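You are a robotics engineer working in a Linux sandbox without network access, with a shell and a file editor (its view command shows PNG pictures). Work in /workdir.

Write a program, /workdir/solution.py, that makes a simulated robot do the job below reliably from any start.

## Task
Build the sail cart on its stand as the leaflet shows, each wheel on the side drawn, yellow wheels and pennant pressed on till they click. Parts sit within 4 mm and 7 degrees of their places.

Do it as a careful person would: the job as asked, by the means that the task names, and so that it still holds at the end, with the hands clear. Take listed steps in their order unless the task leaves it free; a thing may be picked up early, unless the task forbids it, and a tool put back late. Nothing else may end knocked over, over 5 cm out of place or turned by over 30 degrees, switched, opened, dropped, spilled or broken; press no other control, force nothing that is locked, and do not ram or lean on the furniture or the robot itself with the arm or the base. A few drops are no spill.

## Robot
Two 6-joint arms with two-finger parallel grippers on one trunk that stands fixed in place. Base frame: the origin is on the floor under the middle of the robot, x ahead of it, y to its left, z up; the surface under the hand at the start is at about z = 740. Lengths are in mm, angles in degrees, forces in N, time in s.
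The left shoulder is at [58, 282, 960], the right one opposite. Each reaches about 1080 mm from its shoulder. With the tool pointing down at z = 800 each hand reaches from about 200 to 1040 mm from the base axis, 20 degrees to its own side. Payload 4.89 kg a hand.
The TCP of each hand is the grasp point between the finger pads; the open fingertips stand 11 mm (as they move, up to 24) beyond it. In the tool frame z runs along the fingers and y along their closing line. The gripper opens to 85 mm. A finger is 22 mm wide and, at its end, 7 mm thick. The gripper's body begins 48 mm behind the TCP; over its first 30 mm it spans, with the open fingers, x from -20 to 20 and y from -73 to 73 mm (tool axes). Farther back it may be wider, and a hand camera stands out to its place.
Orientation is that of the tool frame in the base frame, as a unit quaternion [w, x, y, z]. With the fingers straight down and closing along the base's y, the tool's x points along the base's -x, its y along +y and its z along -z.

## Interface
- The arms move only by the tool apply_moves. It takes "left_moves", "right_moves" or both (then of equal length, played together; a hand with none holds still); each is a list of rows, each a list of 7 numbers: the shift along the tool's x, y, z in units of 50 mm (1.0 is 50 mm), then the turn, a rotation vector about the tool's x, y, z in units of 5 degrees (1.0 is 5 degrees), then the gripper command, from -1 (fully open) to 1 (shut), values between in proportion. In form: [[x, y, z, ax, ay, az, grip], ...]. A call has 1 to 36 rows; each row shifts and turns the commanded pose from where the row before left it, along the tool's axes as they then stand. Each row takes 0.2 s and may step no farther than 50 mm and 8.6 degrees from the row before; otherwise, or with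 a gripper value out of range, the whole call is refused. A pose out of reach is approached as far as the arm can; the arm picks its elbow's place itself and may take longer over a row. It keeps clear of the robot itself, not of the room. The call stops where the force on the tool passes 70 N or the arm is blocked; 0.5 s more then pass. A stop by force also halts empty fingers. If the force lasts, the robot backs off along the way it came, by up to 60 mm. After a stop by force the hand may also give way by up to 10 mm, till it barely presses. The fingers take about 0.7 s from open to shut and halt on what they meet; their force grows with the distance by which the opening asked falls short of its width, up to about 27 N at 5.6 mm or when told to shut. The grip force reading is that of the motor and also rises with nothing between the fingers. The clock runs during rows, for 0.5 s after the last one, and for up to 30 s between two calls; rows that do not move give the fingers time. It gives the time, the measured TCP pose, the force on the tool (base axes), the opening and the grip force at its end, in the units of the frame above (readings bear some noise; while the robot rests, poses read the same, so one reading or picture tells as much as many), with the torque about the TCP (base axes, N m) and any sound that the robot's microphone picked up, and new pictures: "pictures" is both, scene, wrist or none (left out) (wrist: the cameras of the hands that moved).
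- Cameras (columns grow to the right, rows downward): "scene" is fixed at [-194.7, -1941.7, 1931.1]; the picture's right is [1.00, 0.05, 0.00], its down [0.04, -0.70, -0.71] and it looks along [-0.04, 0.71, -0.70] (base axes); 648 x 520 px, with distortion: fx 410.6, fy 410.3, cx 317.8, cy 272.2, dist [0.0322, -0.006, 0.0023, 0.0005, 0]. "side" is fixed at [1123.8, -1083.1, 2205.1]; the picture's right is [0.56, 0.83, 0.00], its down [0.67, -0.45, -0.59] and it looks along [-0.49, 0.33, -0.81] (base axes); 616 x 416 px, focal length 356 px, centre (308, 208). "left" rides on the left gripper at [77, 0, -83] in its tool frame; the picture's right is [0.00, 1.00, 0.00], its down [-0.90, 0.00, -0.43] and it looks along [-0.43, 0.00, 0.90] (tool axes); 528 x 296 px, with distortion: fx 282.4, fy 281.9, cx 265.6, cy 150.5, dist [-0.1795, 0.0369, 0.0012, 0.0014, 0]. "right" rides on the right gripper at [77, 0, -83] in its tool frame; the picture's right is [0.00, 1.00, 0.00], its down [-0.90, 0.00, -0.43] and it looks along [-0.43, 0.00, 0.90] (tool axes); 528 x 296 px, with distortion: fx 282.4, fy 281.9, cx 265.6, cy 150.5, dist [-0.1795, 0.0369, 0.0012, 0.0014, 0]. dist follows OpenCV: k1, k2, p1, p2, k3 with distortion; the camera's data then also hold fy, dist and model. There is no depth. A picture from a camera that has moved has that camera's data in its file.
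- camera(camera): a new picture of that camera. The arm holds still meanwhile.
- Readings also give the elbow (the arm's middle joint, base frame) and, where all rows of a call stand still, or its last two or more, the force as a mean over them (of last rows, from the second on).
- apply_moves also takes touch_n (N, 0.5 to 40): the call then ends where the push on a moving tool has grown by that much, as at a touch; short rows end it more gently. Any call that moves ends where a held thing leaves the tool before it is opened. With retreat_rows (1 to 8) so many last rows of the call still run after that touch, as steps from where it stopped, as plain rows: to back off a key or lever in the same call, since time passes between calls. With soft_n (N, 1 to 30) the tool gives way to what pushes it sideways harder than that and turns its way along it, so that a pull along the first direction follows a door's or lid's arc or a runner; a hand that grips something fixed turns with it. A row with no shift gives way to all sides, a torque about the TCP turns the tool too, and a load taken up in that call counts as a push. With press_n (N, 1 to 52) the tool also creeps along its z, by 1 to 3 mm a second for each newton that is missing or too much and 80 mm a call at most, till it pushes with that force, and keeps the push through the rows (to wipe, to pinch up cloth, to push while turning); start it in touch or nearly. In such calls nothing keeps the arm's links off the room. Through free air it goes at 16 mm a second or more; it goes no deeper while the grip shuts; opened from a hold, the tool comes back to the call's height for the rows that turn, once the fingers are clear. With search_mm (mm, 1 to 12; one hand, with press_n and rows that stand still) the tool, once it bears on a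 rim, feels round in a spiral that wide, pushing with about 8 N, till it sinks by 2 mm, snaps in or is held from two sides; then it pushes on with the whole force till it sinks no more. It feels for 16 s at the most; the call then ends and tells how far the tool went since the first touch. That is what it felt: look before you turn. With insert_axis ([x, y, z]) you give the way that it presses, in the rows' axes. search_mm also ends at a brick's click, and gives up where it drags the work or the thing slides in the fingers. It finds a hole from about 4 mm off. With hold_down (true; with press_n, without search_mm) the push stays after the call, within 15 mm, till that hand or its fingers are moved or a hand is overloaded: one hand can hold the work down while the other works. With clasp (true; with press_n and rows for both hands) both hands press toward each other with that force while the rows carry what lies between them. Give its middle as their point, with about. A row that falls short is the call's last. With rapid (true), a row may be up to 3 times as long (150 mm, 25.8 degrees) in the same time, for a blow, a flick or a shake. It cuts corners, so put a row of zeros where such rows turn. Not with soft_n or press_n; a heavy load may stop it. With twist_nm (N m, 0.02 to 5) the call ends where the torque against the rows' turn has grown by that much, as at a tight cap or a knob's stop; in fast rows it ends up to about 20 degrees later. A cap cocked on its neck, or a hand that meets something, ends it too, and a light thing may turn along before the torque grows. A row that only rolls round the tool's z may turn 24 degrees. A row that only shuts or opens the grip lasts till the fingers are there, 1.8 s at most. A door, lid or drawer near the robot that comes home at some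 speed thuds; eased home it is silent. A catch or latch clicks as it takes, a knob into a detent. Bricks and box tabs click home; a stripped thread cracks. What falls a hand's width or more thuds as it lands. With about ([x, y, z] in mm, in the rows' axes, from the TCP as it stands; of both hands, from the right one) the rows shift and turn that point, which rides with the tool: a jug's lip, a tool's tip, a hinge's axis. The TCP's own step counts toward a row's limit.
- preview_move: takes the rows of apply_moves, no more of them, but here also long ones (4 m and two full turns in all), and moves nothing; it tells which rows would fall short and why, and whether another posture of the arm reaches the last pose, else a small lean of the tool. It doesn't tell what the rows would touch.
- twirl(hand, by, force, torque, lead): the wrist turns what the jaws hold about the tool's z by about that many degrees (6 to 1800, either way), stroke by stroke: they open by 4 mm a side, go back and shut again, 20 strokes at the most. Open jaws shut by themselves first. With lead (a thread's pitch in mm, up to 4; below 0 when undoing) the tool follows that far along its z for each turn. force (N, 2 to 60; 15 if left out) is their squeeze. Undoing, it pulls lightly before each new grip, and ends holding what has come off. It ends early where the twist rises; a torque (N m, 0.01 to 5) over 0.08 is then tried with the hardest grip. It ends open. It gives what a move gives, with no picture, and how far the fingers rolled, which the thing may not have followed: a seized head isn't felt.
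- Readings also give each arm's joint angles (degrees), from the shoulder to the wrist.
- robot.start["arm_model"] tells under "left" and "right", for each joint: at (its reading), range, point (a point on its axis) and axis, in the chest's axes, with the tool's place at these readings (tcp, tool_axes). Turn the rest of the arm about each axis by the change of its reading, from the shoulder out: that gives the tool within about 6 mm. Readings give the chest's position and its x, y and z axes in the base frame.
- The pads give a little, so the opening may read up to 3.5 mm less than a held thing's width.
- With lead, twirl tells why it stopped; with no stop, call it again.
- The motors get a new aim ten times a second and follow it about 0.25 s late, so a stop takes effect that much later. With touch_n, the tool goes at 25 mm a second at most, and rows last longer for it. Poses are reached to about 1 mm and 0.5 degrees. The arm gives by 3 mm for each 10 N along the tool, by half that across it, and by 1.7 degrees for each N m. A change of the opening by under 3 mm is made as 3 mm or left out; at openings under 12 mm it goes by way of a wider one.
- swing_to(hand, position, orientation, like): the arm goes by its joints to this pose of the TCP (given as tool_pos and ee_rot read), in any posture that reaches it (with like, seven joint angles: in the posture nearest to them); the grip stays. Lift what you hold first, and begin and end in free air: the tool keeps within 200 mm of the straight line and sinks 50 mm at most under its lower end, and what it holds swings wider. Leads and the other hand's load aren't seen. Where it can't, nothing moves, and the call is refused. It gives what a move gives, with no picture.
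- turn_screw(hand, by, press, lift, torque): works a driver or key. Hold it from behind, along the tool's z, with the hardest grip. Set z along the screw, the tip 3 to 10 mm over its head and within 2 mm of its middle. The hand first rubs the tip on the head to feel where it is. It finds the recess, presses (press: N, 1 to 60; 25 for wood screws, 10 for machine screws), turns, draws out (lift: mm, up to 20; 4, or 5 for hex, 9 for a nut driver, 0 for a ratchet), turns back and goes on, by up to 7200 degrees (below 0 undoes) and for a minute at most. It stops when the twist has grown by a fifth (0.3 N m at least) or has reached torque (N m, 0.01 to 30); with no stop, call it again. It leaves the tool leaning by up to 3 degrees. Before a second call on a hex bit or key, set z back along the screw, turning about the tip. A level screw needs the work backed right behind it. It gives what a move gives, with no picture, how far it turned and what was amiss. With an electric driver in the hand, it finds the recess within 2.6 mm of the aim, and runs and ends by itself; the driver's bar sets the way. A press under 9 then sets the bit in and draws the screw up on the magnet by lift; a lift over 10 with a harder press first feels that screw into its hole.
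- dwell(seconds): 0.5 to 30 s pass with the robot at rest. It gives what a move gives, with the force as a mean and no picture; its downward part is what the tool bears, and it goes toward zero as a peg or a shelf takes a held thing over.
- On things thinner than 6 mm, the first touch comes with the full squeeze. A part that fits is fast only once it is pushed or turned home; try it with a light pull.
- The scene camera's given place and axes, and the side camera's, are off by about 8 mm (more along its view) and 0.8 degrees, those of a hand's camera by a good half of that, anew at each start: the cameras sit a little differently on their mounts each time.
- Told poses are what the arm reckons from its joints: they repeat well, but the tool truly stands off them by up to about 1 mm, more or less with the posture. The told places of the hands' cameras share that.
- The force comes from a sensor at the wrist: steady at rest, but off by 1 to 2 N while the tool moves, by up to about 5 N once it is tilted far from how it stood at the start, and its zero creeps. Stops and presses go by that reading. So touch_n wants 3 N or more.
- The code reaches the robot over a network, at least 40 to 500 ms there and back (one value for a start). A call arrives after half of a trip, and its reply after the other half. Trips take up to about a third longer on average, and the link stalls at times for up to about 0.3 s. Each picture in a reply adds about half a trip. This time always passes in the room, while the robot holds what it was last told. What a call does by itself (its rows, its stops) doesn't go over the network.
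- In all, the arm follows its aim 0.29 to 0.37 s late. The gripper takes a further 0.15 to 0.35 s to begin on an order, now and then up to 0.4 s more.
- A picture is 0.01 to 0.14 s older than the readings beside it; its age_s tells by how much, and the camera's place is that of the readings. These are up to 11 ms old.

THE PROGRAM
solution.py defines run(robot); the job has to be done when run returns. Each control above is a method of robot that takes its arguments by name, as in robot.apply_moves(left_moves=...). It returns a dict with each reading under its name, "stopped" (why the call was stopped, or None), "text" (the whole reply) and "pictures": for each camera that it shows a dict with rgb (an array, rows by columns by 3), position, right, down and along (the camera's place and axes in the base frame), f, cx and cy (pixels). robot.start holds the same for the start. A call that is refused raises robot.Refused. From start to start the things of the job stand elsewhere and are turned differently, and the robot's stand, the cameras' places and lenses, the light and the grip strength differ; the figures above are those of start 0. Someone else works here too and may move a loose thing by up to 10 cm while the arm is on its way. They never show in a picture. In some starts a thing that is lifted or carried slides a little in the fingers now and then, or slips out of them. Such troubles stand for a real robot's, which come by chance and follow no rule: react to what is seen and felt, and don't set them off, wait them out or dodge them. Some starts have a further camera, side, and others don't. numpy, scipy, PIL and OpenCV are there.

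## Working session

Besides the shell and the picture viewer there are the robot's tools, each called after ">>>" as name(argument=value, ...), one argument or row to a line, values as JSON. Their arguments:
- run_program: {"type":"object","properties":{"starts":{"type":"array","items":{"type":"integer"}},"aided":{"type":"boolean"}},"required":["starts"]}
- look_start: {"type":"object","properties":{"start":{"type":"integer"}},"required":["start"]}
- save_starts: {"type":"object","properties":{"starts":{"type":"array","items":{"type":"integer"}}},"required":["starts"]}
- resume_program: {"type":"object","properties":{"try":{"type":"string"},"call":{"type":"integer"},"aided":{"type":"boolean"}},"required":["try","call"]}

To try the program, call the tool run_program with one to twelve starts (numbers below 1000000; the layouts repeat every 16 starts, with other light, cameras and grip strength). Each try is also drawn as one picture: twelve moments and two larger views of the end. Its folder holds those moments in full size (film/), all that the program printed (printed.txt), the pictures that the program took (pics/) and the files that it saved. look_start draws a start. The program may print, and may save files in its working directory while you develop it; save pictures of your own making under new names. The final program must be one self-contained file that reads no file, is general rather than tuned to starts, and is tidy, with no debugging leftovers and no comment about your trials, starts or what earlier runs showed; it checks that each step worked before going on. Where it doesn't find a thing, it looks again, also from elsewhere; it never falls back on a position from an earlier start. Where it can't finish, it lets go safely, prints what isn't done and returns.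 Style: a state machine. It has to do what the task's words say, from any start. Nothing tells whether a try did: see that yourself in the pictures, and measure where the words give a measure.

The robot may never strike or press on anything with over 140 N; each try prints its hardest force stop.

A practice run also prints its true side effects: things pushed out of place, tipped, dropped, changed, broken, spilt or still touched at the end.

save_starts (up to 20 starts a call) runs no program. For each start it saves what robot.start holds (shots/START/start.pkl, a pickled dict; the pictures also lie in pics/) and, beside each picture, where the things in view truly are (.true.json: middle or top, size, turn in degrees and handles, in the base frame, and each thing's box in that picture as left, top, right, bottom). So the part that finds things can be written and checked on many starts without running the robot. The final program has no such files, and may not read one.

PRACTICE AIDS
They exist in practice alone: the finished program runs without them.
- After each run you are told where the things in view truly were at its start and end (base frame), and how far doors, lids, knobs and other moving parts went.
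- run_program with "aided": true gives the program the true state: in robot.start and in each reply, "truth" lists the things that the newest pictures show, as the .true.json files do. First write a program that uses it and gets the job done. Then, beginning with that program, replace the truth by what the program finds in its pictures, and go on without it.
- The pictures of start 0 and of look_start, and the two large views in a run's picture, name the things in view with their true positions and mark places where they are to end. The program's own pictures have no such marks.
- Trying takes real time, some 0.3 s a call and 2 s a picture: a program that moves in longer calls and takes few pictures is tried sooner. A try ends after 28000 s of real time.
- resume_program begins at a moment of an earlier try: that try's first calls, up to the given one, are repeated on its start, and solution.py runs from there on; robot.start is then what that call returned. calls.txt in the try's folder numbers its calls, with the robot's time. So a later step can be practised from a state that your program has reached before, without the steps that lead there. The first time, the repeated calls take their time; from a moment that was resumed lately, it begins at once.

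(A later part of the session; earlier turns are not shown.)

```bash
cd /workdir; cat src/2_models.py; cat src/3_kin.py
```

```text
# ---------------------------------------------------------------- the hand, the board and the parts

TABLE_Z, BOARD_Z, DECK_Z = 740., 751., 799.
CAMERA = pose((77, 0, -83), turn(Y, -25.5) @ turn(Z, 90))
DOWN = turn(Y, 180)
ACROSS = turn(X, -90)


def fingertip(opening):
    """How far the fingertips stand beyond the TCP."""
    return np.sqrt(57.3 ** 2 - (opening / 2 - 5.1) ** 2) - 32.8


def link(half_width, radius, *joints):
    return np.vstack([ring(radius, 0, 8)[:, [2, 0, 1]] + (x, y, z) for y, z in joints for x in (-half_width, half_width)])


@lru_cache(None)
def pads(opening):
    h, t = opening / 2, fingertip(opening)
    return Shape([Solid(box((-11, 11), (s * h, s * (h + 6.7)), (t - 37.5, t))) for s in (-1, 1)])


@lru_cache(None)
def knuckles(opening):
    h, t = opening / 2, fingertip(opening)
    crank = np.radians(34) - np.arcsin((h - 5.1) / 57.3)
    drive = (30.6 + 31.7 * np.cos(crank), 31.7 * np.sin(crank) - 83.5)
    pieces = [(box((-7.5, 7.5), (h + 6.7, h + 13.5), (t - 40, t - 4)), 3.),
              (link(14, 6.5, (h + 7.7, t - 45), (h + 25.6, t - 50.8), drive, (30.6, -83.5)), 6.),
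              (link(19.5, 6, (h + 7.7, t - 45), (13.2, -77.5)), 6.)]
    return Shape([Solid(points * (1, s, 1), grain=grain) for points, grain in pieces for s in (-1, 1)])


HOUSING = [Solid(np.vstack([box((-20, 20), (-20, 20), [-48]), box((-20, 20), (-43, 43), (-72, -95))]), grain=6.),
           Solid(lathe(12, (39, -82), (40, -200)), grain=12.),
           Solid(box((-57, -35), (-20, 20), (-123, -82)), grain=8.),
           Solid(apply(CAMERA, box((-18, 18), (-14, 14), (-33, -4))), grain=6.),
           Solid(link(6, 6, (35, -124), (78, -104))[:, [1, 0, 2]], grain=8.)]


@lru_cache(None)
def gripper(opening):
    return Shape(pads(opening).solids + knuckles(opening).solids + HOUSING)


def spread(width, room=7):
    """The opening with which the fingers go round a thing of this width."""
    return int(max(round(width + 2 * room), 16))


# The cart's frame lies in the middle of the deck's top, x towards the nose, y to the yellow wheels' side.
AXLE_X, AXLE_Z, SEAT_X, NOSE_X, MAST_X, MAST_Z = (60., -60.), -18., -50., 68., 18., -10.
DECK = Solid(box((-90, 90), (-22, 22), (-12, 0)), 'wood')
SOCKET = Solid(box((6, 30), (-12, 12), (0, 12)), 'brown')
TUBES = [Solid(lathe(20, (6.5, -28), (6.5, 28)) @ ACROSS.T + (x, 0, AXLE_Z), 'teal') for x in AXLE_X]
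CHASSIS = Shape([DECK, SOCKET, *TUBES],
                [(rectangle((13.75, 22.25), (-4.25, 4.25), 12), Z), (rectangle((-60.3, -39.7), (-5.25, 5.25), 0), Z),
                 (rectangle((62.75, 73.25), (-10.3, 10.3), 0), Z)])
STAND = Shape([Solid(box((-40, 40), (-30, 30), (-48, -7)), 'wood')])
CHASSIS_ON_STAND = Shape(CHASSIS.solids + STAND.solids, CHASSIS.rims)
BOARD = Shape([Solid(box((-420, 420), (-170, 170), (-59, -48)))])
TABLE = Shape([Solid(box((-640, 640), (-210, 600), (-100, -59)))])
HOLDERS = Shape([Solid(box((173, 207), (-94, -66), (-48, -38)), 'wood'), Solid(box((256, 284), (-97, -63), (-48, -38)), 'wood'),
                 Solid(box((177, 203), (87, 113), (-48, -27)), 'wood')])
PINS = Shape([Solid(box((x - r, x + r), (y - r, y + r), (-48, top)), 'wood')
              for x, y, r, top in [(355, -80, 2.5, -41), (-297, 30, 2.5, -41), (-350, 30, 2.5, -41), (310, 70, 4, -20)]])
LABEL = Shape([Solid(box((-57, 57), (-168, -145), (-49, -47.9)), 'white')])
LEAFLET = Shape([Solid(np.vstack([box((-350, 350), (190, 450), [-59]), box((-350, 350), (300, 370), [210])]))])
WALL = Shape([Solid(box((-760, -635), (-900, 600), (-100, 700)))])


Grasp = namedtuple('Grasp', 'tool width opening cost fit_cost family')


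class Kind:
    """A kind of part: its shape, the colour to find it by, how it goes in, and where it may be gripped.

    It goes in by travel along its own z, and mouth is the point that meets its partner first. A site is (middle of
    the contact, closing axis, width, cost to carry by, cost to fit by, holds), and a hold is (how far the contact
    is behind the fingertips, how far off the pads' middle, cost).
    """

    def __init__(self, name, shape, colour, travel=0., mouth=0., sites=(), turns=1):
        self.name, self.shape, self.colour, self.sites, self.is_round = name, shape, colour, sites, turns > 4
        self.travel, self.mouth = travel, mouth * Z
        self.spins = pose(rotation=turn(Z, np.arange(turns) * 360 / turns))
        self.colours = sorted({solid.colour for solid in shape.solids} - {None})
        self.points = shape.cloud[::len(shape.cloud) // 30]
        self.centre = np.average([s.points.mean(0) for s in shape.solids], 0, [s.volume for s in shape.solids])

    @cached_property
    def rests(self):
        """The directions, in the part's frame, that can point up while it lies still; upright comes first."""
        hull, ups = Solid(self.shape.points), [Z]
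        heights = hull.heights(self.centre)
        for plane, height in sorted(zip(hull.planes, heights), key=lambda face: -face[1]):
            up = -plane[:3]
            up = np.array([np.hypot(*up[:2]), 0, up[2]]) if self.is_round else up
            if hull.heights(self.centre - plane[:3] * height).max() < 0.3 and angle(ups, up).min() > 14:
                ups.append(up)
        return np.array(ups)

    @cached_property
    def grasps(self):
        """The ways to grip the part, leaving out those that differ only by one of its spins."""
        found = []
        for site, (middle, closing, width, carry_cost, fit_cost, holds) in enumerate(self.sites):
            closing = unit(closing)
            first = unit(np.cross(closing, X if abs(closing[1]) > 0.5 else Y))
            for y in (closing,) if len(self.spins) > 1 and not closing[2] else (closing, -closing):
                for z in turn(y, np.arange(0, 360, 15)) @ first:
                    x = np.cross(y, z)
                    for depth, offset, cost in holds:
                        for side in {offset, -offset}:
                            G = pose(middle - z * (fingertip(width) - depth) - x * side, np.c_[x, y, z])
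                            cloud = apply(inv(G), self.shape.cloud)
                            if (gripper(round(width + 3.4)).gaps(cloud, 2).min() > 1.2 and all(
                                    gripper(spread(width)).gaps(cloud + Z * back, 3).min() > 2 for back in (0, 15, 30))):
                                found.append(Grasp(G, round(width), spread(width), carry_cost + cost, fit_cost, (site, depth, offset)))
        return found


def sail_panels():
    x = np.array([-9.4, -0.3, 5.5, 8.5, 8.5, 5.5, -0.3, -9.4])
    low, high = np.linspace(-62.3, 62.3, 8), np.linspace(-44.1, 44.1, 8)
    return [Solid(np.array([[x[k] - t, y[k], z] for k in (i, i + 1) for t in (0, 1.2) for y, z in ((low, 3.5), (high, 100.3))]),
                  'blue' if i % 2 else None) for i in range(7)]


NEVER, AWKWARD = np.inf, 4.
RIM_HOLDS, END_HOLDS, DEEP_HOLD = [(4.5, 0, 0.4), (9, 0, 0), (4.5, 6, 0.8)], [(3, 0, 0), (7, 8.5, 0)], [(12, 0, 0)]
CART = Kind('chassis', CHASSIS_ON_STAND, 'wood')
AXLE = Kind('axle', Shape([Solid(lathe(36, (25.8, 0.2), (25.8, 12.4)), 'red'), Solid(lathe(20, (6.8, 12.4), (6.8, 25)), 'red'),
                           Solid(lathe(12, (2.5, 25), (2.5, 104)), 'wood')]), 'red', 78.5, 104,
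            [((0, 0, 6.3), Y, 52, 0, 0, RIM_HOLDS), *[((0, 0, z), Y, 5, cost, NEVER, DEEP_HOLD) for z, cost in ((48, 0), (68, 0), (88, 0.5))]], 24)
BEAD = Kind('bead', Shape([Solid(lathe(20, (6.9, 0.4), (6.9, 11.6)), 'white')], [(ring(2.8, 0.4, 12), -Z), (ring(2.8, 11.6, 12), Z)]),
            'white', -22, 0,
            [((0, 0, 6), Y, 14, 0, 0, [(4.5, 0, 0.2), (8, 0, 0), (4.5, 6, 0.6)]), *[((0, 0, z), Y, 14, 0.5, 0, END_HOLDS) for z in (2.5, 9.5)],
             *[((0, 0, 6), (0, y, z), width, AWKWARD, NEVER, [(2, 7, 0)]) for y, z, width in ((0, 1, 12), (1, 2, 16), (1, -2, 16), (2, 1, 17), (2, -1, 17))]], 24)
WHEEL = Kind('yellow wheel', Shape([Solid(lathe(36, (25.9, 0.3), (25.9, 12.7)), 'yellow')], [(ring(2.85, 0.3, 12), -Z)]), 'yellow', -9.5, 0,
             [((0, 0, 6.5), Y, 52, 0, 0, RIM_HOLDS), ((17, 0, 6.5), Z, 13, 0.1, NEVER, [(7, 0, 0)])], 24)
SEAT = Kind('seat', Shape([Solid(box((-18, 18), (-17, 17), (0, 11.7)), 'green'), Solid(box((-10, 10), (-5, 5), (-8.7, 0)), 'green'),
                           Solid(np.vstack([box((-17.7, -10.9), (-17, 17), [11.7]), box((-24, -17.4), (-17, 17), [38])]), 'green')]),
            'green', -9, -9,
            [((-3, 0, 7), Y, 34, 0, 0, [(4.5, 0, 0), (9, 0, 0)]), ((-18.3, 0, 28), (0.97, 0, 0.24), 6.5, 0.6, 0.3, [(8, 0, 0)]),
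             ((-17.5, 0, 26), Y, 34, 1.2, 0.3, [(6, 0, 0)]), ((8, 0, 1.5), Z, 20.5, 1.5, NEVER, [(6, 0, 0)])])
NOSE = Kind('nose', Shape([Solid(np.vstack([box((-16, 7.8), (-19, 19), (0, 18)), box([34.2], (-5, 5), (0, 4.7))]), 'purple'),
                           Solid(box((-4.9, 4.9), (-10, 10), (-9, 0)), 'purple')]), 'purple', -9, -9,
            [((-3, 0, 9), Y, 38, 0, 0, [(6, 0, 0), (11, 0, 0.1)]), ((0, 0, 4.5), Z, 27, 1, NEVER, [(8, 0, 0)]),
             ((9.1, 0, 2.5), X, 50, 3, NEVER, [(5, 0, 0)]), ((0, 0, -5), Y, 20, 1.5, NEVER, [(3, 0, 0), (8, 8, 0)]),
             *[((-4, 0, 9), (0, 38, z), 42, AWKWARD, NEVER, [(6, 0, 0)]) for z in (-18, 18)]])
MAST = Kind('mast', Shape([Solid(np.vstack([box((-4, 4), (-4, 4), (0, 166.5)), box((-3, 3), (-3, 3), [169.8])]), 'timber'),
                           Solid(box((-8, 8), (-8, 8), (36, 47)), 'timber'), Solid(lathe(12, (1.95, 169.8), (1.95, 178)), 'timber')]),
            'timber', MAST_Z - 12, 0,
            [((0, 0, z), Y, 8, cost, 0, [*DEEP_HOLD, (4, 0, 1.5)]) for z, cost in ((16, 1), (70, 0), (105, 0), (150, 0.2))], 4)
SAIL = Kind('sail', Shape([Solid(box((-7.5, 7.5), (-7.5, 7.5), (0, 120)), 'wood'), *sail_panels()],
                          [(rectangle((-4.4, 4.4), (-4.4, 4.4), 120), Z), (rectangle((-4.4, 4.4), (-4.4, 4.4), 0), -Z)]), 'blue', -131, 0,
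            [((0, 0, 112), Y, 15, 0, 0, [(9, 0, 0), (6, 4, 0.3), (12, 4, 0.1)]), ((0, 0, 112), X, 15, 0.3, 0, [(9, 0, 0), (6, 4, 0.3)]),
             *[((-3, 0, z), Y, 15, 1, 0, [(5, 0, 0)]) for z in (30, 70)]])
PENNANT = Kind('pennant', Shape([Solid(lathe(20, (6.9, 0), (6.9, 17), (3.8, 20)), 'orange'),
                                 Solid(np.array([[x, y, z] for y in (-1, 1) for x, z in ((6, 3.5), (6, 18), (32.5, 11))], float), 'orange')],
                                [(ring(2.3, 0, 12), -Z)]), 'orange', -8, 0,
               [((0, 0, 10), Z, 20, 0.5, NEVER, [(4, 0, 0), (4, 5, 0.1)]),
                ((0, 0, 10), Y, 14, 0, 0, [(6, 0, 0), (6, 4.5, 0.2)]), ((15, 0, 11), Y, 2, 0.4, 0, [(5.5, 0, 0), (8, 5.5, 0)])])
HOMES = {SAIL: pose((310, 70, -48), turn(Z, -90)), MAST: pose((190, 100, -48))}
PRESSES = [Grasp(pose(rotation=turn(axis, slant)) @ pose(np.sign(slant) * np.array(edge) - fingertip(0) * Z), 0, 0, 0.5 * (abs(slant) > 50), 0, slant)
           for axis, edge, slants in [(Y, (11, 0, 0), (0, -30, 30, -45, 45, -60, 60, -75, 75, -90, 90)),
                                      *[(X, (x, -6.7, 0), (-90, 90, -60, 60)) for x in (-9, 9)]] for slant in slants]
BEAD.spins = np.vstack([BEAD.spins, BEAD.spins @ pose((0, 0, 12), DOWN)])


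# ---------------------------------------------------------------- the arms' kinematics

SIDE = {'left': 1, 'right': -1}
OTHER = {'left': 'right', 'right': 'left'}
UPPER_ARM, FOREARM, WRIST_LINK, WRIST_OFFSET, HAND_LENGTH = 425., 392., 100., 134., 242.
JOINT_LOW, JOINT_HIGH = np.array([-100, -60, 16, 15, 18, -171]), np.array([100, 105, 155, 262, 144, 171])


def shoulder(hand):
    return np.array([60., 420. * SIDE[hand], 960.])


def joints_for(hand, T):
    """The six joint angles for tool poses; a pose out of reach gives a straight elbow."""
    s, x, z = SIDE[hand], T[..., :3, 0], T[..., :3, 2]
    w = T[..., :3, 3] - HAND_LENGTH * z - shoulder(hand)
    out = np.sqrt(np.maximum(w[..., 0] ** 2 + w[..., 1] ** 2 - WRIST_OFFSET ** 2, 1))
    heading = np.arctan2(w[..., 1], w[..., 0]) + s * np.arctan2(WRIST_OFFSET, out)
    ahead = np.stack([np.cos(heading), np.sin(heading), 0 * heading], -1)
    across = np.cross(Z, ahead)
    wrist = unit(np.cross(z, across))
    r, h = out - WRIST_LINK * (wrist * ahead).sum(-1), w[..., 2] - WRIST_LINK * wrist[..., 2]
    elbow = np.arccos(np.clip((r * r + h * h - UPPER_ARM ** 2 - FOREARM ** 2) / (2 * UPPER_ARM * FOREARM), -1, 1))
    lift = np.arctan2(r, h) - np.arctan2(FOREARM * np.sin(elbow), UPPER_ARM + FOREARM * np.cos(elbow))
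    pitch = lift + elbow - np.arctan2(-wrist[..., 2], (wrist * ahead).sum(-1))
    swing = np.pi / 2 + np.arcsin(np.clip(s * (z * across).sum(-1), -1, 1))
    roll = np.arctan2(s * (np.cross(wrist, x) * z).sum(-1), -(wrist * x).sum(-1))
    return np.degrees(np.stack([-s * heading, lift, elbow, pitch, swing, roll], -1))


def arm_at(hand, joints):
    """Tool poses for joint angles, and the corners of the arm's chain from the shoulder to the wrist."""
    s = SIDE[hand]
    base, lift, elbow, pitch, swing, roll = np.moveaxis(np.radians(joints), -1, 0)[..., None]
    ahead = np.cos(base) * X - s * np.sin(base) * Y
    across = np.cross(Z, ahead)
    wrist = np.cos(lift + elbow - pitch) * ahead - np.sin(lift + elbow - pitch) * Z
    z = np.sin(swing) * np.cross(across, wrist) - s * np.cos(swing) * across
    x = -np.cos(roll) * wrist + s * np.sin(roll) * np.cross(z, wrist)
    inward = -s * WRIST_OFFSET * across
    chain = np.cumsum(np.stack([shoulder(hand) + inward, UPPER_ARM * (np.sin(lift) * ahead + np.cos(lift) * Z), -inward,
                                FOREARM * (np.sin(lift + elbow) * ahead + np.cos(lift + elbow) * Z), inward,
                                WRIST_LINK * wrist], -2), -2)
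    return pose(chain[..., 5, :] + HAND_LENGTH * z, np.stack([x, np.cross(z, x), z], -1)), chain


def strain(hand, T):
    """A cost that grows as tool poses come near the joints' limits, and is infinite beyond them."""
    joints = joints_for(hand, T)
    slack = np.minimum(joints - JOINT_LOW, JOINT_HIGH - joints)
    return np.where((slack > 0).all(-1), (np.maximum(1 - slack / 22, 0) ** 2).sum(-1), np.inf)


def arm_balls(hand, T):
    """Centres and radii of balls that cover the arm, up to the gripper, for tool poses."""
    chain = arm_at(hand, joints_for(hand, T))[1]
    chain = np.concatenate([chain, apply(T, [[0, 0, -200]])], -2)
    links = [(0, 1, 11, 60), (0, 1, 3, 62), (0, 1, 11, 48), (-0.1, 1, 4, 47), (-0.2, 1, 4, 47), (-0.6, 1, 3, 46)]
    centres = [chain[..., i, None, :] + np.linspace(a, b, n)[:, None] * (chain[..., i + 1, None, :] - chain[..., i, None, :])
               for i, (a, b, n, _) in enumerate(links)]
    return np.concatenate(centres, -2), np.concatenate([np.full(n, float(r)) for _, _, n, r in links])
```

```bash
cd /workdir; cat src/5_world.py
```

```text
# ---------------------------------------------------------------- what is where, and the ways between

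class Trouble(Exception):
    """A step went otherwise than planned; the state machine looks again and goes on from there."""


class Part:
    """A part, with its goal in the cart's frame and the part that it goes on, if any.

    Its place is in the frame of its carrier: the room, a hand or the cart.
    """

    def __init__(self, kind, goal, base=None):
        self.kind, self.goal, self.base = kind, goal, base
        self.carrier = self.place = self.last_seen = self.grasp = None
        self.clicked = self.done = False

    @property
    def pose(self):
        return self.place if self.carrier is None or self.place is None else self.carrier.pose @ self.place

    @property
    def centre(self):
        return apply(self.pose, self.kind.centre)

    @property
    def points(self):
        return apply(self.pose, self.kind.points)

    def put(self, T, carrier=None):
        self.carrier, self.place = carrier, T if carrier is None else inv(carrier.pose) @ T
        self.last_seen = self.centre

    def lose(self):
        self.last_seen = self.last_seen if self.place is None else self.centre
        self.carrier = self.place = None


class Hand:
    """A hand: its measured pose, the pose and the grip it was last told, its camera, and where it backs off to in trouble."""

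    def __init__(self, name, reading):
        self.name, self.camera, self.order, self.refuge = name, Camera(), -1., None
        self.home = pose((340, 400 * SIDE[name], 1200), DOWN)
        self.read(reading)
        self.aim = self.pose

    def read(self, reading):
        w, *xyz = reading[self.name + '_ee_rot']
        self.pose = pose(reading[self.name + '_tool_pos'] + self.camera.offset, Rotation.from_quat([*xyz, w]).as_matrix())
        self.opening, self.force = reading[self.name + '_opening'], np.array(reading[self.name + '_wrist_force'])

    def rows(self, poses):
        """The rows of apply_moves that lead through these poses."""
        steps = untwist(inv(np.array([self.aim, *poses[:-1]])) @ np.array(poses)) / (50, 50, 50, 5, 5, 5)
        return [[*step, self.order] for step in steps.tolist()]

    @property
    def shape(self):
        return gripper(round(np.clip(self.opening, 0, 85)))


class Cart:
    """The chassis, which lies loose on its stand, and the stand's own pose."""

    def __init__(self, T):
        self.kind, self.pose, self.stand = CART, T, T

    @property
    def creep(self):
        """How far the chassis has slid forward on the stand."""
        return (inv(self.stand) @ self.pose)[0, 3]


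def line(A, B, count):
    """Poses from just after A to B, moving and turning evenly."""
    s = np.linspace(0, 1, count + 1)[1:]
    return pose(A[:3, 3] + np.outer(s, B[:3, 3] - A[:3, 3]), A[:3, :3] @ turn(rotvec(A[:3, :3].T @ B[:3, :3]), s))


def leg(hand, A, B, stride):
    """Rows from A to B, straight in position; a wide turn goes the way that the joints would take it."""
    joints = joints_for(hand.name, np.stack([A, B]))
    length, swing = norm(B[:3, 3] - A[:3, 3]), norm(rotvec(A[:3, :3].T @ B[:3, :3]))
    count = int(max(length / stride, swing / 7, np.abs(joints[1] - joints[0]).max() / 9)) + 1
    poses = line(A, B, count)
    while swing > 30 or abs(joints[1, 5] - joints[0, 5]) > 150:
        poses = line(A, B, count)
        poses[:-1, :3, :3] = arm_at(hand.name, np.linspace(*joints, count + 1)[1:-1])[0][:, :3, :3]
        if norm(untwist(inv(np.vstack([[A], poses[:-1]])) @ poses)[:, 3:]).max() < 8:
            break
        count += 2
    return poses


def upright(T, axis):
    """A pose's rotation, tilted so that its z lies along the axis."""
    return turn_onto(T[:3, 2], axis) @ T[:3, :3]


def alike(kind, T, reference):
    """Of the poses in which a kind looks as it does at T, the one turned least from the reference."""
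    options = T @ kind.spins
    T = options[np.einsum('nij,ij->n', options[:, :3, :3], reference[:3, :3]).argmax()]
    return pose(T[:3, 3], upright(reference, T[:3, 2])) if kind.is_round else T


def level(T):
    """A pose of the chassis, laid flat on the stand."""
    return pose((*T[:2, 3], DECK_Z), turn(Z, rotvec(T[:3, :3])[2]))


def moved(T, shift):
    return pose(T[..., :3, 3] + shift, T[..., :3, :3])


def backed(T, distance):
    """Tool poses drawn back along the fingers."""
    return T @ pose(np.multiply.outer(distance, -Z))


def detours(hand, start, goal):
    """Yields lists of poses to go by on the way from the start to the goal, the lowest and simplest first."""
    def raised(T, rise):
        return moved(T, Z * max(min(start[2, 3], goal[2, 3]) + rise - T[2, 3], 0))

    yield []
    for rise in 25, 60, 100, 150, 210, 280:
        yield [raised(start, rise), raised(goal, rise)]
    out, back_in = [T if np.isinf(strain(hand.name, backed(T, 40))) else backed(T, 40) for T in (start, goal)]
    for rise in 0, 60, 150, 260:
        A, B = raised(out, rise), raised(back_in, rise)
        half = leg(hand, A, B, 20)
        for shift in (0, 0, 80), (-120, 0, 30), (-60, 130 * SIDE[hand.name], 60), (-220, 100 * SIDE[hand.name], 120):
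            yield [out, A, moved(half[len(half) // 2], shift), B, back_in]
        for middle in pose(A[:3, 3], B[:3, :3]), pose(B[:3, 3], A[:3, :3]), hand.home:
            yield [A, middle, B]
    chance = np.random.default_rng(0)
    for _ in range(25):
        A, B = [moved(T, chance.normal((-30, 0, 40), 50)) for T in (out, back_in)]
        if np.isfinite(strain(hand.name, np.stack([A, B]))).all():
            yield [out, A, B, back_in]


UNSEEN = Shape([Solid(box((-640, 640), (-210, 300), (-59, 64)))])
SIGHTS = np.array([turn(Z, around) @ turn(X, 180 - tilt) @ turn(Z, roll) for tilt in (0, 18, 33, 47, 60, 72, 82)
                   for around in np.arange(0, 360, 18 if tilt else 360) for roll in np.arange(0, 360, 24)])


class World:
    """The hands, the cart and the parts; tells what is in the way and plans paths and views."""

    def __init__(self, start):
        self.hands = self.left, self.right = [Hand(name, start) for name in SIDE]
        self.cart, self.surveyed, self.setbacks, self.leeway = None, False, 0, 0.
        axles, mast = [Part(AXLE, pose((x, -53.5, AXLE_Z), ACROSS)) for x in AXLE_X], Part(MAST, pose((MAST_X, 0, MAST_Z)))
        self.parts = axles + [Part(kind, axle.goal @ pose(z * Z), axle) for kind, z in ((BEAD, 82), (WHEEL, 94.5)) for axle in axles]
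        self.parts += [Part(SEAT, pose((SEAT_X, 0, 0))), Part(NOSE, pose((NOSE_X, 0, 0))), mast]
        self.parts += [Part(kind, mast.goal @ pose(z * Z), mast) for kind, z in ((SAIL, 48.2), (PENNANT, 169.5))]

    def target(self, part):
        """Where a part belongs, given where the cart and the part that it goes on now are."""
        if not part.base or part.base.carrier is not self.cart:
            return self.cart.pose @ part.goal
        T = part.base.pose @ inv(part.base.goal) @ part.goal
        if part.kind is not SAIL:
            T[:3, :3] = upright(self.cart.pose @ part.goal, T[:3, 2])
        return T

    def misfit(self, part):
        """How far a part is short of its target, how far beside the way to it, and by how much it is turned."""
        target = self.target(part)
        error = untwist(inv(target) @ alike(part.kind, part.pose, target))
        return -error[2] * np.sign(part.kind.travel), norm(error[:2]), norm(error[3:])

    def whim(self, shape):
        """Small random costs that grow with the setbacks, so that a plan that failed is not made again and again."""
        return 0.5 * min(self.setbacks, 4) * np.random.default_rng(self.setbacks).random(shape)

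    def other(self, hand):
        return self.right if hand is self.left else self.left

    def held(self, hand):
        return next((part for part in self.parts if part.carrier is hand), None)

    def loose(self):
        return [part for part in self.parts if part.carrier is None and part.place is not None]

    def things(self, *but):
        """The bodies that stand on the board, save the given parts (or the cart)."""
        found = [(shape, self.cart.stand) for shape in (HOLDERS, PINS, STAND, LABEL)]
        found += [(CHASSIS, self.cart.pose)] * (self.cart not in but)
        return found + [(part.kind.shape, part.pose) for part in self.parts if part.place is not None and part not in but]

    def obstacles(self, *but):
        """The things and the room; the leaflet may stand anywhere in its shape, which gives way to a part that lies there."""
        room = [(shape, self.cart.stand) for shape in [BOARD, TABLE, WALL] + [UNSEEN] * (not self.surveyed)]
        homes = [(part.kind.shape, self.cart.stand @ HOMES[part.kind]) for part in self.parts if part.kind in HOMES and part.last_seen is None]
        return room + [(LEAFLET, self.cart.stand @ pose(self.leeway * Y))] + homes + self.things(*but)

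    def floors(self, place):
        """The heights of what a part near this place may rest on."""
        offset = np.abs(apply(inv(self.cart.stand), place))[:2]
        inside, by_deck = np.min((420, 170) - offset), (offset < (130, 70)).all()
        return [BOARD_Z] * int(inside > -20) + [TABLE_Z] * int(inside < 20) + [DECK_Z] * int(by_deck)

    def grounded(self, kind, T):
        """The pose of a loose part, brought onto the floor that it all but rests on."""
        gap = min(apply(T, kind.shape.points)[:, 2].min() - self.floors(T[:3, 3]), key=abs)
        return moved(T, Z * (np.clip(gap, -0.3, 0.4) - gap)) if abs(gap) < 2.5 else T

    def room(self, hand, poses, shape, bodies, load=None, beside=()):
        """The least gap at each tool pose between the bodies and the gripper, its arm and its load, given as (shape, grip).

        beside lists where the other arm's gripper stands, as (shape, pose). The arms keep well clear of each other.
        """
        least = np.where(np.isfinite(strain(hand.name, poses)), 6., -9.)
        balls, radii = arm_balls(hand.name, poses)
        least = np.minimum(least, (gaps(balls, bodies, 80) - radii).min(1) - 6)
        for other in beside:
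            theirs, their_radii = arm_balls(OTHER[hand.name], other[1])
            least = np.minimum(least, (norm(balls[:, :, None] - theirs) - radii[:, None] - their_radii).min((1, 2)) - 33)
            least = np.minimum(least, (gaps(balls, [other], 100) - radii).min(1) - 18)
            least = np.minimum(least, (gaps(apply(inv(poses), theirs), [(shape, np.eye(4))], 100) - their_radii).min(1) - 18)
        for mover, offset in [(shape, np.eye(4))] + [load] * bool(load):
            left = least > -3
            least[left] = np.minimum(least[left], clearance(mover, poses[left] @ offset, [*bodies, *beside]))
        return least

    def can_follow(self, hand, path):
        return True

    def room_now(self, hand, poses):
        """The gaps for a hand as it is, with its load, and with the other arm where it stands."""
        part, other = self.held(hand), self.other(hand)
        return self.room(hand, poses, hand.shape, self.obstacles(part), part and (part.kind.shape, part.place), [(other.shape, other.pose)])

    def route(self, hand, goal, berth=5.):
        """Rows that take the hand to the goal, as low as may be, keeping this far from things; None if there is no way."""
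        start, stride = hand.aim, 30 if self.held(hand) else 45
        ends, known = self.room_now(hand, np.stack([start, goal])), {}
        if ends[1] < 0:
            return None

        def free(poses):
            """Near its ends a path may be as tight as they are."""
            away = np.stack([norm(poses[:, :3, 3] - T[:3, 3]) + norm(rotvec(T[:3, :3].T @ poses[:, :3, :3])) for T in (start, goal)], 1)
            return (self.room_now(hand, poses) > np.minimum((ends + 0.06 * away).min(1) - 0.7, berth)).all()

        def rows(A, B):
            key = A.tobytes() + B.tobytes()
            if key not in known:
                poses = leg(hand, A, B, stride)
                fine = np.vstack([line(a, b, 4) for a, b in zip([A, *poses], poses)])
                smooth = np.abs(np.diff(joints_for(hand.name, fine), axis=0)).max() < 10
                known[key] = [*poses, B] if smooth and free(poses) and free(fine) else None
            return known[key]

        ways = ([(A, B) for A, B in zip([start, *way], [*way, goal]) if not np.allclose(A, B)] for way in detours(hand, start, goal))
        paths = ([T for A, B in legs for T in rows(A, B)] for legs in ways if all(rows(A, B) for A, B in legs))
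        return next((path for path in islice(paths, 4) if self.can_follow(hand, path)), None)

    def way_to_view(self, hand, points, subjects, wish, distances):
        """Rows to a pose from which the hand's camera sees the points; wish gives camera poses their cost."""
        mount, target = hand.camera.mount.value, (points.min(0) + points.max(0)) / 2
        views = np.vstack([pose(target - SIGHTS[:, :, 2] * distance, SIGHTS @ turn(X, -7)) for distance in distances])
        tools = views @ inv(mount)
        travel = np.abs(joints_for(hand.name, tools) - joints_for(hand.name, hand.aim))
        cost = wish(views) + strain(hand.name, tools) + travel @ (1, 1, 1, 1, 1, 0.5) / 500 + self.whim(len(views))
        other = self.other(hand)
        bodies = [*self.things(*subjects), (other.shape, other.pose)]
        own = [(hand.shape, np.eye(4))] + [(part.kind.shape, part.place) for part in self.parts if part.carrier is hand]
        order = np.argsort(cost)[:np.isfinite(cost).sum()]
        blocked, ranked = {}, []
        for batch in np.array_split(order, len(order) // 100 + 1):
            if ranked and len(batch) and cost[batch[0]] > min(ranked)[0] and len(ranked) > 8:
                break
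            for i in batch[self.room_now(hand, tools[batch]) > 5] if len(batch) else ():
                key = views[i, :3, 3].round().tobytes()
                if key not in blocked:
                    blocked[key] = hidden(views[i, :3, 3], points, bodies)
                local = apply(inv(views[i]), points)
                unseen = blocked[key] | (np.abs(local[:, :2]) > local[:, 2:] * (0.95, 0.5)).any(1)
                unseen |= hidden(mount[:3, 3], apply(mount, local), own)
                ranked.append((cost[i] + 6 * unseen.mean(), i))
        for berth in 5, 1.5:
            for _, i in sorted(ranked)[:8]:
                path = self.route(hand, tools[i], berth)
                if path is not None:
                    return path


def novelty(target, pictures, axis=None):
    """A wish for views that tell most about the target's place (across the axis) beyond what the pictures tell."""
    def evidence(eyes):
        sight = unit(target - eyes)
        return (np.eye(3) - sight[..., None] * sight[..., None, :]) * (170 / norm(target - eyes))[..., None, None] ** 2

    def wish(views):
        eyes = views[:, :3, 3]
        repeats = sum(3 * np.exp(-(angle(eyes - target, picture.eye - target) / 20) ** 2) for picture in pictures)
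        return 2 * np.log(np.trace(matters @ inv(known + evidence(eyes)), axis1=1, axis2=2)) + repeats

    known = sum((evidence(picture.eye) for picture in pictures), 0.08 * np.eye(3))
    matters = np.eye(3) if axis is None else np.eye(3) - 0.9 * np.outer(axis, axis)
    return wish
```

```bash
cd /workdir; cat src/6_grasp.py; cat t20.py; cat t22.py; cat ed.py
```

```text
# ---------------------------------------------------------------- choosing grasps, hand-overs and places to put things

STANDOFF, HOVER, HAND_OVER_COST = 38., 9., 3.
Choice = namedtuple('Choice', 'cost hand grasp tool')
HandOver = namedtuple('HandOver', 'cost giver taker tool place')


def lean(tools):
    return angle(tools[..., :3, 2], -Z)


def inward(part, target):
    """The way that a part goes in to its target."""
    return target[:3, 2] * np.sign(part.kind.travel)


def cheapest(choices):
    return min(choices, key=lambda choice: choice.cost, default=None)


def shortlist(choices, count):
    """The cheapest few choices of each family of grasps, for each hand."""
    families = {}
    for choice in sorted(choices, key=lambda choice: choice.cost):
        families.setdefault((choice.hand, choice.grasp.family), []).append(choice)
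    return [choice for family in families.values() for choice in family[:count]]


def gap_between(giver, taker, relative, least):
    """The gap between two grippers, shut to these widths, as one comes to the relative poses and the other leaves."""
    gap = clearance(gripper(taker), relative, [(gripper(giver), np.eye(4))], 3)
    for back in 0, 14, STANDOFF:
        for mover, stayer, poses in (taker, giver, relative), (giver, taker, inv(relative)):
            ok = gap > least
            gap[ok] = np.minimum(gap[ok], clearance(gripper(spread(mover, 5)), backed(poses[ok], back), [(gripper(stayer), np.eye(4))], 3))
    return gap


def pairings(kind, givers, takers, least):
    """Yields hand-overs, cheapest first, in which two grasps hold the part together with at least this gap."""
    pairs = [(a, b) for a in givers for b in takers if a.hand is not b.hand]
    if not pairs:
        return
    theirs = kind.spins @ np.array([b.grasp.tool for _, b in pairs])[:, None]
    relative = inv(np.array([a.grasp.tool for a, _ in pairs]))[:, None] @ theirs
    apart = angle(relative[..., :3, 2], Z)
    cost = np.array([a.cost + b.cost for a, b in pairs])[:, None] + HAND_OVER_COST + ((apart - 100) / 60) ** 2
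    order = np.argsort(np.where(apart > 58, cost, np.inf), axis=None)[:min((apart > 58).sum(), 3000)]
    widths, waiting = np.array([(a.grasp.width, b.grasp.width) for a, b in pairs]), []
    for start in range(0, len(order), 150):
        i, spin = np.unravel_index(order[start:start + 150], cost.shape)
        waiting.sort(key=lambda found: found.cost)
        while waiting and waiting[0].cost <= cost[i[0], spin[0]]:
            yield waiting.pop(0)
        for both in np.unique(widths[i], axis=0):
            same = (widths[i] == both).all(1)
            for n, k, gap in zip(i[same], spin[same], gap_between(*map(int, both), relative[i[same], spin[same]], least)):
                if gap > least:
                    waiting.append(HandOver(cost[n, k] + 0.3 * (3 - gap), *pairs[n], theirs[n, k], None))
    yield from sorted(waiting, key=lambda found: found.cost)


class Planner(World):
    """Finds how a part gets from where it is to its goal."""

    def choices(self, frames, grasps, hands, cost_of, gap_of):
        """For each hand and grasp, the cheapest tool pose over the part's frames that has room."""
        if not grasps:
            return []
        found, widths = [], np.array([grasp.width for grasp in grasps])
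        tools = frames @ np.array([grasp.tool for grasp in grasps])[:, None]
        lowest = (tools[..., 2, :3] @ gripper(30).points.T).min(-1) + tools[..., 2, 3]
        for hand in hands:
            cost = np.where(lowest > TABLE_Z - 4, cost_of(tools) + strain(hand.name, tools), np.inf)
            cost += np.array([grasp.cost for grasp in grasps])[:, None] + self.whim(cost.shape)
            best = np.full(len(grasps), np.inf)
            for _ in range(min(len(frames), 7)):
                for width in np.unique(widths):
                    i = np.flatnonzero((widths == width) & (cost.min(1) < best - 0.2))
                    k = cost[i].argmin(1)
                    for n, spin, gap in zip(i, k, gap_of(hand, tools[i, k], int(width)) if len(i) else ()):
                        total = cost[n, spin] + 0.5 * max(3 - gap, 0)
                        if gap > 0.6 and total < best[n]:
                            best[n] = total
                            found.append(Choice(total, hand, grasps[n], tools[n, spin]))
                        cost[n, (spin + np.array([-1, 1])) % len(frames)] += 0.4
                        cost[n, spin] = np.inf
        return list({(choice.hand, id(choice.grasp)): choice for choice in found}.values())

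    def sweep(self, hand, stages, bodies, beside=None):
        """The least gap over stages of (tool poses, opening, gap to spare); unless told, the other hand is at rest."""
        least, beside = np.full(len(stages[0][0]), 6.), beside or [(gripper(85), self.other(hand).home)]
        for tools, opening, spare in stages:
            ok = least > 0
            if ok.any():
                least[ok] = np.minimum(least[ok], self.room(hand, tools[ok], gripper(opening), bodies, None, beside) - spare)
        return least

    @staticmethod
    def pick_stages(part, tools, width, opening):
        lift = 35 if part.kind in (MAST, SAIL) else 8
        return [(tools, width, 0), (moved(tools, lift * Z), width, 0)] + [(backed(tools, d), opening, d / 20) for d in (0, 14, STANDOFF)]

    def fit_stages(self, part, tools, width, short):
        way, length = inward(part, self.target(part)), abs(part.kind.travel) + HOVER
        stages = [(moved(tools, -way * d), width, 0) for d in np.linspace(short, length, int(length / 25) + 2)]
        return stages + [(backed(moved(tools, -way * short), d), spread(width, 4), 0) for d in (0, 14, STANDOFF)]

    def picks(self, part, *ignored):
        """Choices for taking a loose part; where there is no room otherwise, by narrow openings and awkward grasps too."""
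        bodies = self.obstacles(part, *ignored)
        for room, limit in (7, AWKWARD), (3, NEVER):
            grasps = [grasp._replace(opening=spread(grasp.width, room)) for grasp in part.kind.grasps if grasp.cost < limit]
            found = self.choices(
                part.pose @ part.kind.spins[:24], grasps, self.hands, lambda tools: (lean(tools) / 50) ** 2,
                lambda hand, tools, width: self.sweep(hand, self.pick_stages(part, tools, width, spread(width, room)), bodies))
            if found:
                break
        return found

    def fits(self, part, grasps, hands, short=0.):
        """Choices for fitting the part by these grasps, up to so far short; those whose own camera sees the joint come cheaper."""
        target, bodies = self.target(part), self.obstacles(part)
        grasps = [grasp._replace(cost=grasp.cost + grasp.fit_cost) for grasp in grasps if grasp.fit_cost < NEVER]

        def cost_of(tools):
            local = apply(inv(tools @ CAMERA), apply(target, part.kind.mouth) + 4 * inward(part, target))
            framed = (np.abs(local[..., :2]) < local[..., 2:] * (0.9, 0.48)).all(-1)
            return (lean(tools) / 70) ** 2 + 0.8 * ~framed + 0.3 * (np.arange(tools.shape[1]) > 0) * (part.kind is MAST)

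        return self.choices(target @ part.kind.spins, grasps, hands, cost_of,
                            lambda hand, tools, width: self.sweep(hand, self.fit_stages(part, tools, width, short), bodies))

    def presses(self, hands, part, middle, way, depth, run_up, beside=None):
        """Choices, cheapest first, for shut fingertips to push a part so deep, in line with this middle."""
        rear = ((apply(part.pose, part.kind.shape.points) - middle) @ way).min()
        frames = pose(middle + rear * way, turn_onto(Z, way) @ turn(Z, np.arange(0, 360, 15)))

        def gap_of(hand, tools, _):
            before = self.sweep(hand, [(moved(tools, -way * d), 0, -3) for d in (2, run_up)], self.obstacles(), beside)
            stages = [(moved(tools, way * d), 0, 0) for d in np.linspace(depth, 0, int(depth / 15) + 1, endpoint=False)]
            return np.minimum(before, self.sweep(hand, stages, self.obstacles(part), beside))

        return sorted(self.choices(frames, PRESSES, hands, lambda tools: (lean(tools) / 60) ** 2, gap_of), key=lambda choice: choice.cost)

    def nudges(self, part):
        """Yields pushes along the floor, as (way, length, choices), that bring a cornered part into the open, or nearer to it."""
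        bodies, lowest = self.obstacles(part), apply(part.pose, part.kind.shape.points)[:, 2].min()
        middle, options, lesser = np.append(part.centre[:2], lowest + 8), [], []
        near = self.things(part) + [(BOARD, self.cart.stand)] * int(lowest < TABLE_Z + 5)
        for way in turn(Z, np.arange(0, 360, 15)) @ X:
            room = clearance(part.kind.shape, moved(part.pose, np.outer(np.arange(0, 61, 5), way) + 2 * Z), bodies)
            for length in 10, 20, 35, 60:
                end = middle + way * length
                if room[:length // 5 + 1].min() >= min(room[0], 0) and gaps(end + 25 * way, [(TABLE, self.cart.stand)], 30) < 22:
                    options.append((length / 5 - gaps(end + np.outer((0, 15, 30), Z), near, 45).min(), way, length))
        for i in np.argsort([cost for cost, _, _ in options] + 8 * self.whim(len(options))):
            _, way, length = options[i]
            choices, ghost = self.presses(self.hands, part, middle, way, length, 4), Part(part.kind, part.goal)
            ghost.put(moved(part.pose, way * length))
            if choices and self.picks(ghost, part):
                yield way, length, choices
            elif choices:
                lesser.append((way, length, choices))
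        yield from lesser

    def meeting(self, part, plan):
        """A pose for the part, low over free board or where it is now, at which the hand-over has room; or None."""
        _, giver, taker, tool, _ = plan
        spots = np.array([(x, y, z) for x in (-270, -210, -150, 150, 220) for y in (-70, -10, 50) for z in (45, 70, 100, 140, 190)], float)
        spots = np.vstack([spots, [(x, -110, z) for x in (-70, 0, 70) for z in (70, 100, 140, 190)]])
        turned = SIGHTS[::2] @ giver.grasp.tool[:3, :3].T
        places = apply(self.cart.stand, spots - 48 * Z)
        detour = norm(places - part.centre) + norm(places - self.target(part)[:3, 3])
        spot_cost = spots[:, 2] / 60 + np.maximum(-spots[:, 1], 0) / 80 + (detour - detour.min()) / 400
        turn_cost = (angle(SIGHTS[::2, :, 2], -Z) / 80) ** 4 + (angle(turned @ tool[:3, 2], -Z) / 80) ** 4
        turned, turn_cost = turned[turn_cost < 3], turn_cost[turn_cost < 3]
        poses = pose(places[:, None] - turned @ part.kind.centre, turned).reshape(-1, 4, 4)
        cost = (spot_cost[:, None] + turn_cost).ravel() + self.whim(len(poses))
        if part.carrier is giver.hand:
            poses, cost = np.vstack([poses, [part.pose]]), np.append(cost, 0)
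        A, B = poses @ giver.grasp.tool, poses @ tool
        cost += strain(giver.hand.name, A) + strain(taker.hand.name, B)
        order, bodies = np.argsort(cost)[:min(np.isfinite(cost).sum(), 1500)], self.obstacles(part)
        for start in range(0, len(order), 100):
            i = order[start:start + 100]
            for hand, tools, width in (giver.hand, A, giver.grasp.width), (taker.hand, B, taker.grasp.width):
                i = i[self.sweep(hand, [(backed(tools[i], d), spread(width), 0) for d in (0, STANDOFF)], bodies) > 5.9]
            for n in i[clearance(part.kind.shape, poses[i], bodies, 20) > 15][:12]:
                tools, beside = backed(B[n], np.array([12, STANDOFF])), [(gripper(giver.grasp.width), A[n])]
                if self.room(taker.hand, tools, gripper(taker.grasp.width), [], None, beside).min() > -0.5:
                    return poses[n]

    def hand_over_plan(self, part, givers, takers, limit=np.inf):
        """The cheapest hand-over that has a meeting place and costs less than the limit; or None."""
        for plan in islice(pairings(part.kind, givers, takers, -0.5 if part.carrier in self.hands else 1.2), 6):
            place = self.meeting(part, plan) if plan.cost < limit else None
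            if place is not None:
                return plan._replace(place=place)

    def chain(self, part, starts, direct, finishes):
        """Of the starts, the one to take, and the hand-over that follows it, if any; None if none leads to the goal."""
        starts, finishes, start = shortlist(starts, 4), shortlist(finishes, 3), cheapest(direct)
        plan = self.hand_over_plan(part, starts, finishes, start.cost if start else np.inf)
        if plan or start:
            return (plan.giver, plan) if plan else (start, None)
        relays = [Choice(grasp.cost + abs(np.sin(2 * np.arccos(np.clip(grasp.tool[2, 2], -1, 1)))), self.other(hand), grasp, None)
                  for grasp in part.kind.grasps for hand in {finish.hand for finish in finishes}]
        relays = [(relay, next(pairings(part.kind, [relay], finishes, 1.2), None)) for relay in shortlist(relays, 4)]
        plan = self.hand_over_plan(part, starts, [relay._replace(cost=onward.cost) for relay, onward in relays if onward])
        return plan and (plan.giver, plan)

    def plan_pick(self, part, *ignored):
        """The pick that begins the cheapest way to the part's goal; None if there is none."""
        starts, finishes = self.picks(part, *ignored), self.fits(part, part.kind.grasps, self.hands)
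        costs = {(choice.hand, choice.grasp.tool.tobytes()): choice.cost for choice in finishes}
        direct = [start._replace(cost=start.cost + costs[key]) for start in starts
                  for key in [(start.hand, start.grasp.tool.tobytes())] if key in costs]
        found = starts and finishes and self.chain(part, starts, direct, finishes)
        return found[0] if found else None

    def plan_carry(self, part):
        """For a held part, the choice to fit it by and no hand-over, or its grasp and the next hand-over; or None."""
        hand, grasp = part.carrier, part.grasp._replace(tool=inv(part.place))
        direct = self.fits(part, [grasp], [hand]) or part.kind is BEAD and self.fits(part, [grasp], [hand], 7)
        if direct:
            return direct[0], None
        return self.chain(part, [Choice(0, hand, grasp, hand.pose)], [], self.fits(part, part.kind.grasps, self.hands))

    def parking(self, part, zones):
        """The best way to set a held part down on free board outside the zones, upright if it can be; None if there is none."""
        hand, kind, grasp = part.carrier, part.kind, part.grasp._replace(tool=inv(part.place))
        bodies, spots = self.obstacles(part), apply(self.cart.stand, np.mgrid[-390:391:20, -130:131:20, -48:-47].reshape(3, -1).T)
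        space = gaps(spots + 4 * Z, [*self.things(part), *zones], 120) - min(kind.shape.radius, 45)
        cost = norm(spots - part.centre) / 200 + np.maximum(45 - space, 0) / 10 + np.where(space > 8, 0, np.inf)
        ups = [turn(Z, around) @ up for up in kind.rests[kind in (MAST, SAIL):]
               for around in (range(0, 360, 15) if kind.is_round and abs(up[2]) < 0.99 else [0])]
        turned = np.vstack([turn(Z, np.arange(0, 360, 15)) @ turn_onto(up, Z) for up in [*ups, part.pose[2, :3]]])
        depths = [((kind.centre - points) @ turned[:, 2].T).max(0) for points in (kind.shape.points, apply(grasp.tool, hand.shape.points))]
        fall = np.maximum(depths[1] + 1 - depths[0], 0)
        turn_cost = np.where(fall < 15, fall / 3, np.inf) + 2 * (turned[:, 2, 2] < 0.9) + 4 * (np.arange(len(turned)) >= 24 * len(ups))
        for spot in spots[np.argsort(cost)[:min(np.isfinite(cost).sum(), 60):4]]:
            frames = pose(spot + np.outer(depths[0] + fall + 0.8, Z) - turned @ kind.centre, turned)
            tools = frames @ grasp.tool
            cost = turn_cost + (lean(tools) / 50) ** 2 + strain(hand.name, tools) + angle(tools[:, :3, 0], hand.aim[:3, 0]) / 180
            i = np.argsort(cost)[:min(np.isfinite(cost).sum(), 120)]
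            i = i[self.sweep(hand, self.pick_stages(part, tools[i], grasp.width, spread(grasp.width, 4)), bodies) > 0]
            i = i[clearance(kind.shape, moved(frames[i], 3 * Z), [*self.things(part), *zones]) > 2]
            if len(i):
                return tools[i[0]]
from dv import *
import sys
j=state(sys.argv[1]); p=j.part
print(p.kind.name,show(p.pose),j.setbacks,j.leeway)
t=time.time(); starts=j.picks(p); fin=j.fits(p,p.kind.grasps,j.hands); print(len(starts),len(fin),time.time()-t)
print([desc(c) for c in shortlist(starts,2)]); print([desc(c) for c in shortlist(fin,2)])
print(untwist(inv(j.cart.pose@p.goal)@j.target(p)))
from dv import *
import sys,re
for d in sys.argv[1:]:
    L=open(f'runs/{d}/log.txt').read().split('\n'); last=None; st=''
    for i,l in enumerate(L):
        if '] pic ' in l: last=int(l.split()[4])
        if 'STATE' in l: st=' '.join(l.split()[4:])
        if '  creep' in l:
            ps=[last]
            for m in L[i+1:i+8]:
                if 'STATE' in m: break
                if 'moved' in m: ps=eval(m[m.rindex('['):]); break
            rig=restore(pickle.load(open(f'runs/{d}/p{max(ps):03d}.pkl','rb'))['world'])
            pics=[loadpic(f'runs/{d}/p{k:03d}.pkl',rig) for k in ps]; out=[]; t=time.time()
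            for dx in 0,-7,7,-14,14:
                c=Unknown(level(rig.cart.pose)@pose(dx*X),(4,1,0.6,1,1,1.5))
                parts=[p for p in rig.parts if p.carrier is rig.cart]
                keep=rig.cart.pose; rig.cart.pose=c.value; bodies=rig.things(rig.cart); rig.cart.pose=keep
                s=fit(pics,[(CHASSIS,c)],bodies,(12,8,5,3,2,1.5))[0]
                out.append((s,(inv(rig.cart.stand)@c.value)[0,3]))
            b=max(out); flag='  <<<' if abs(b[1]-out[0][1])>1.5 else ''
            print(d,l.split()[0],st,' '.join('%.2f@%.1f'%o for o in out),'%.1fs'%(time.time()-t),flag,flush=True)
class F:
    def __init__(s,n): s.p=f'/workdir/src/{n}.py'; s.s=open(s.p).read()
    def r(s,a,b):
        assert s.s.count(a)==1,(s.p,s.s.count(a),a); s.s=s.s.replace(a,b); return s
    def cut(s,a,b,new):
        i=s.s.index(a); j=s.s.index(b,i) if b else len(s.s); s.s=s.s[:i]+new+s.s[j:]; return s
    def w(s): open(s.p,'w').write(s.s)
```

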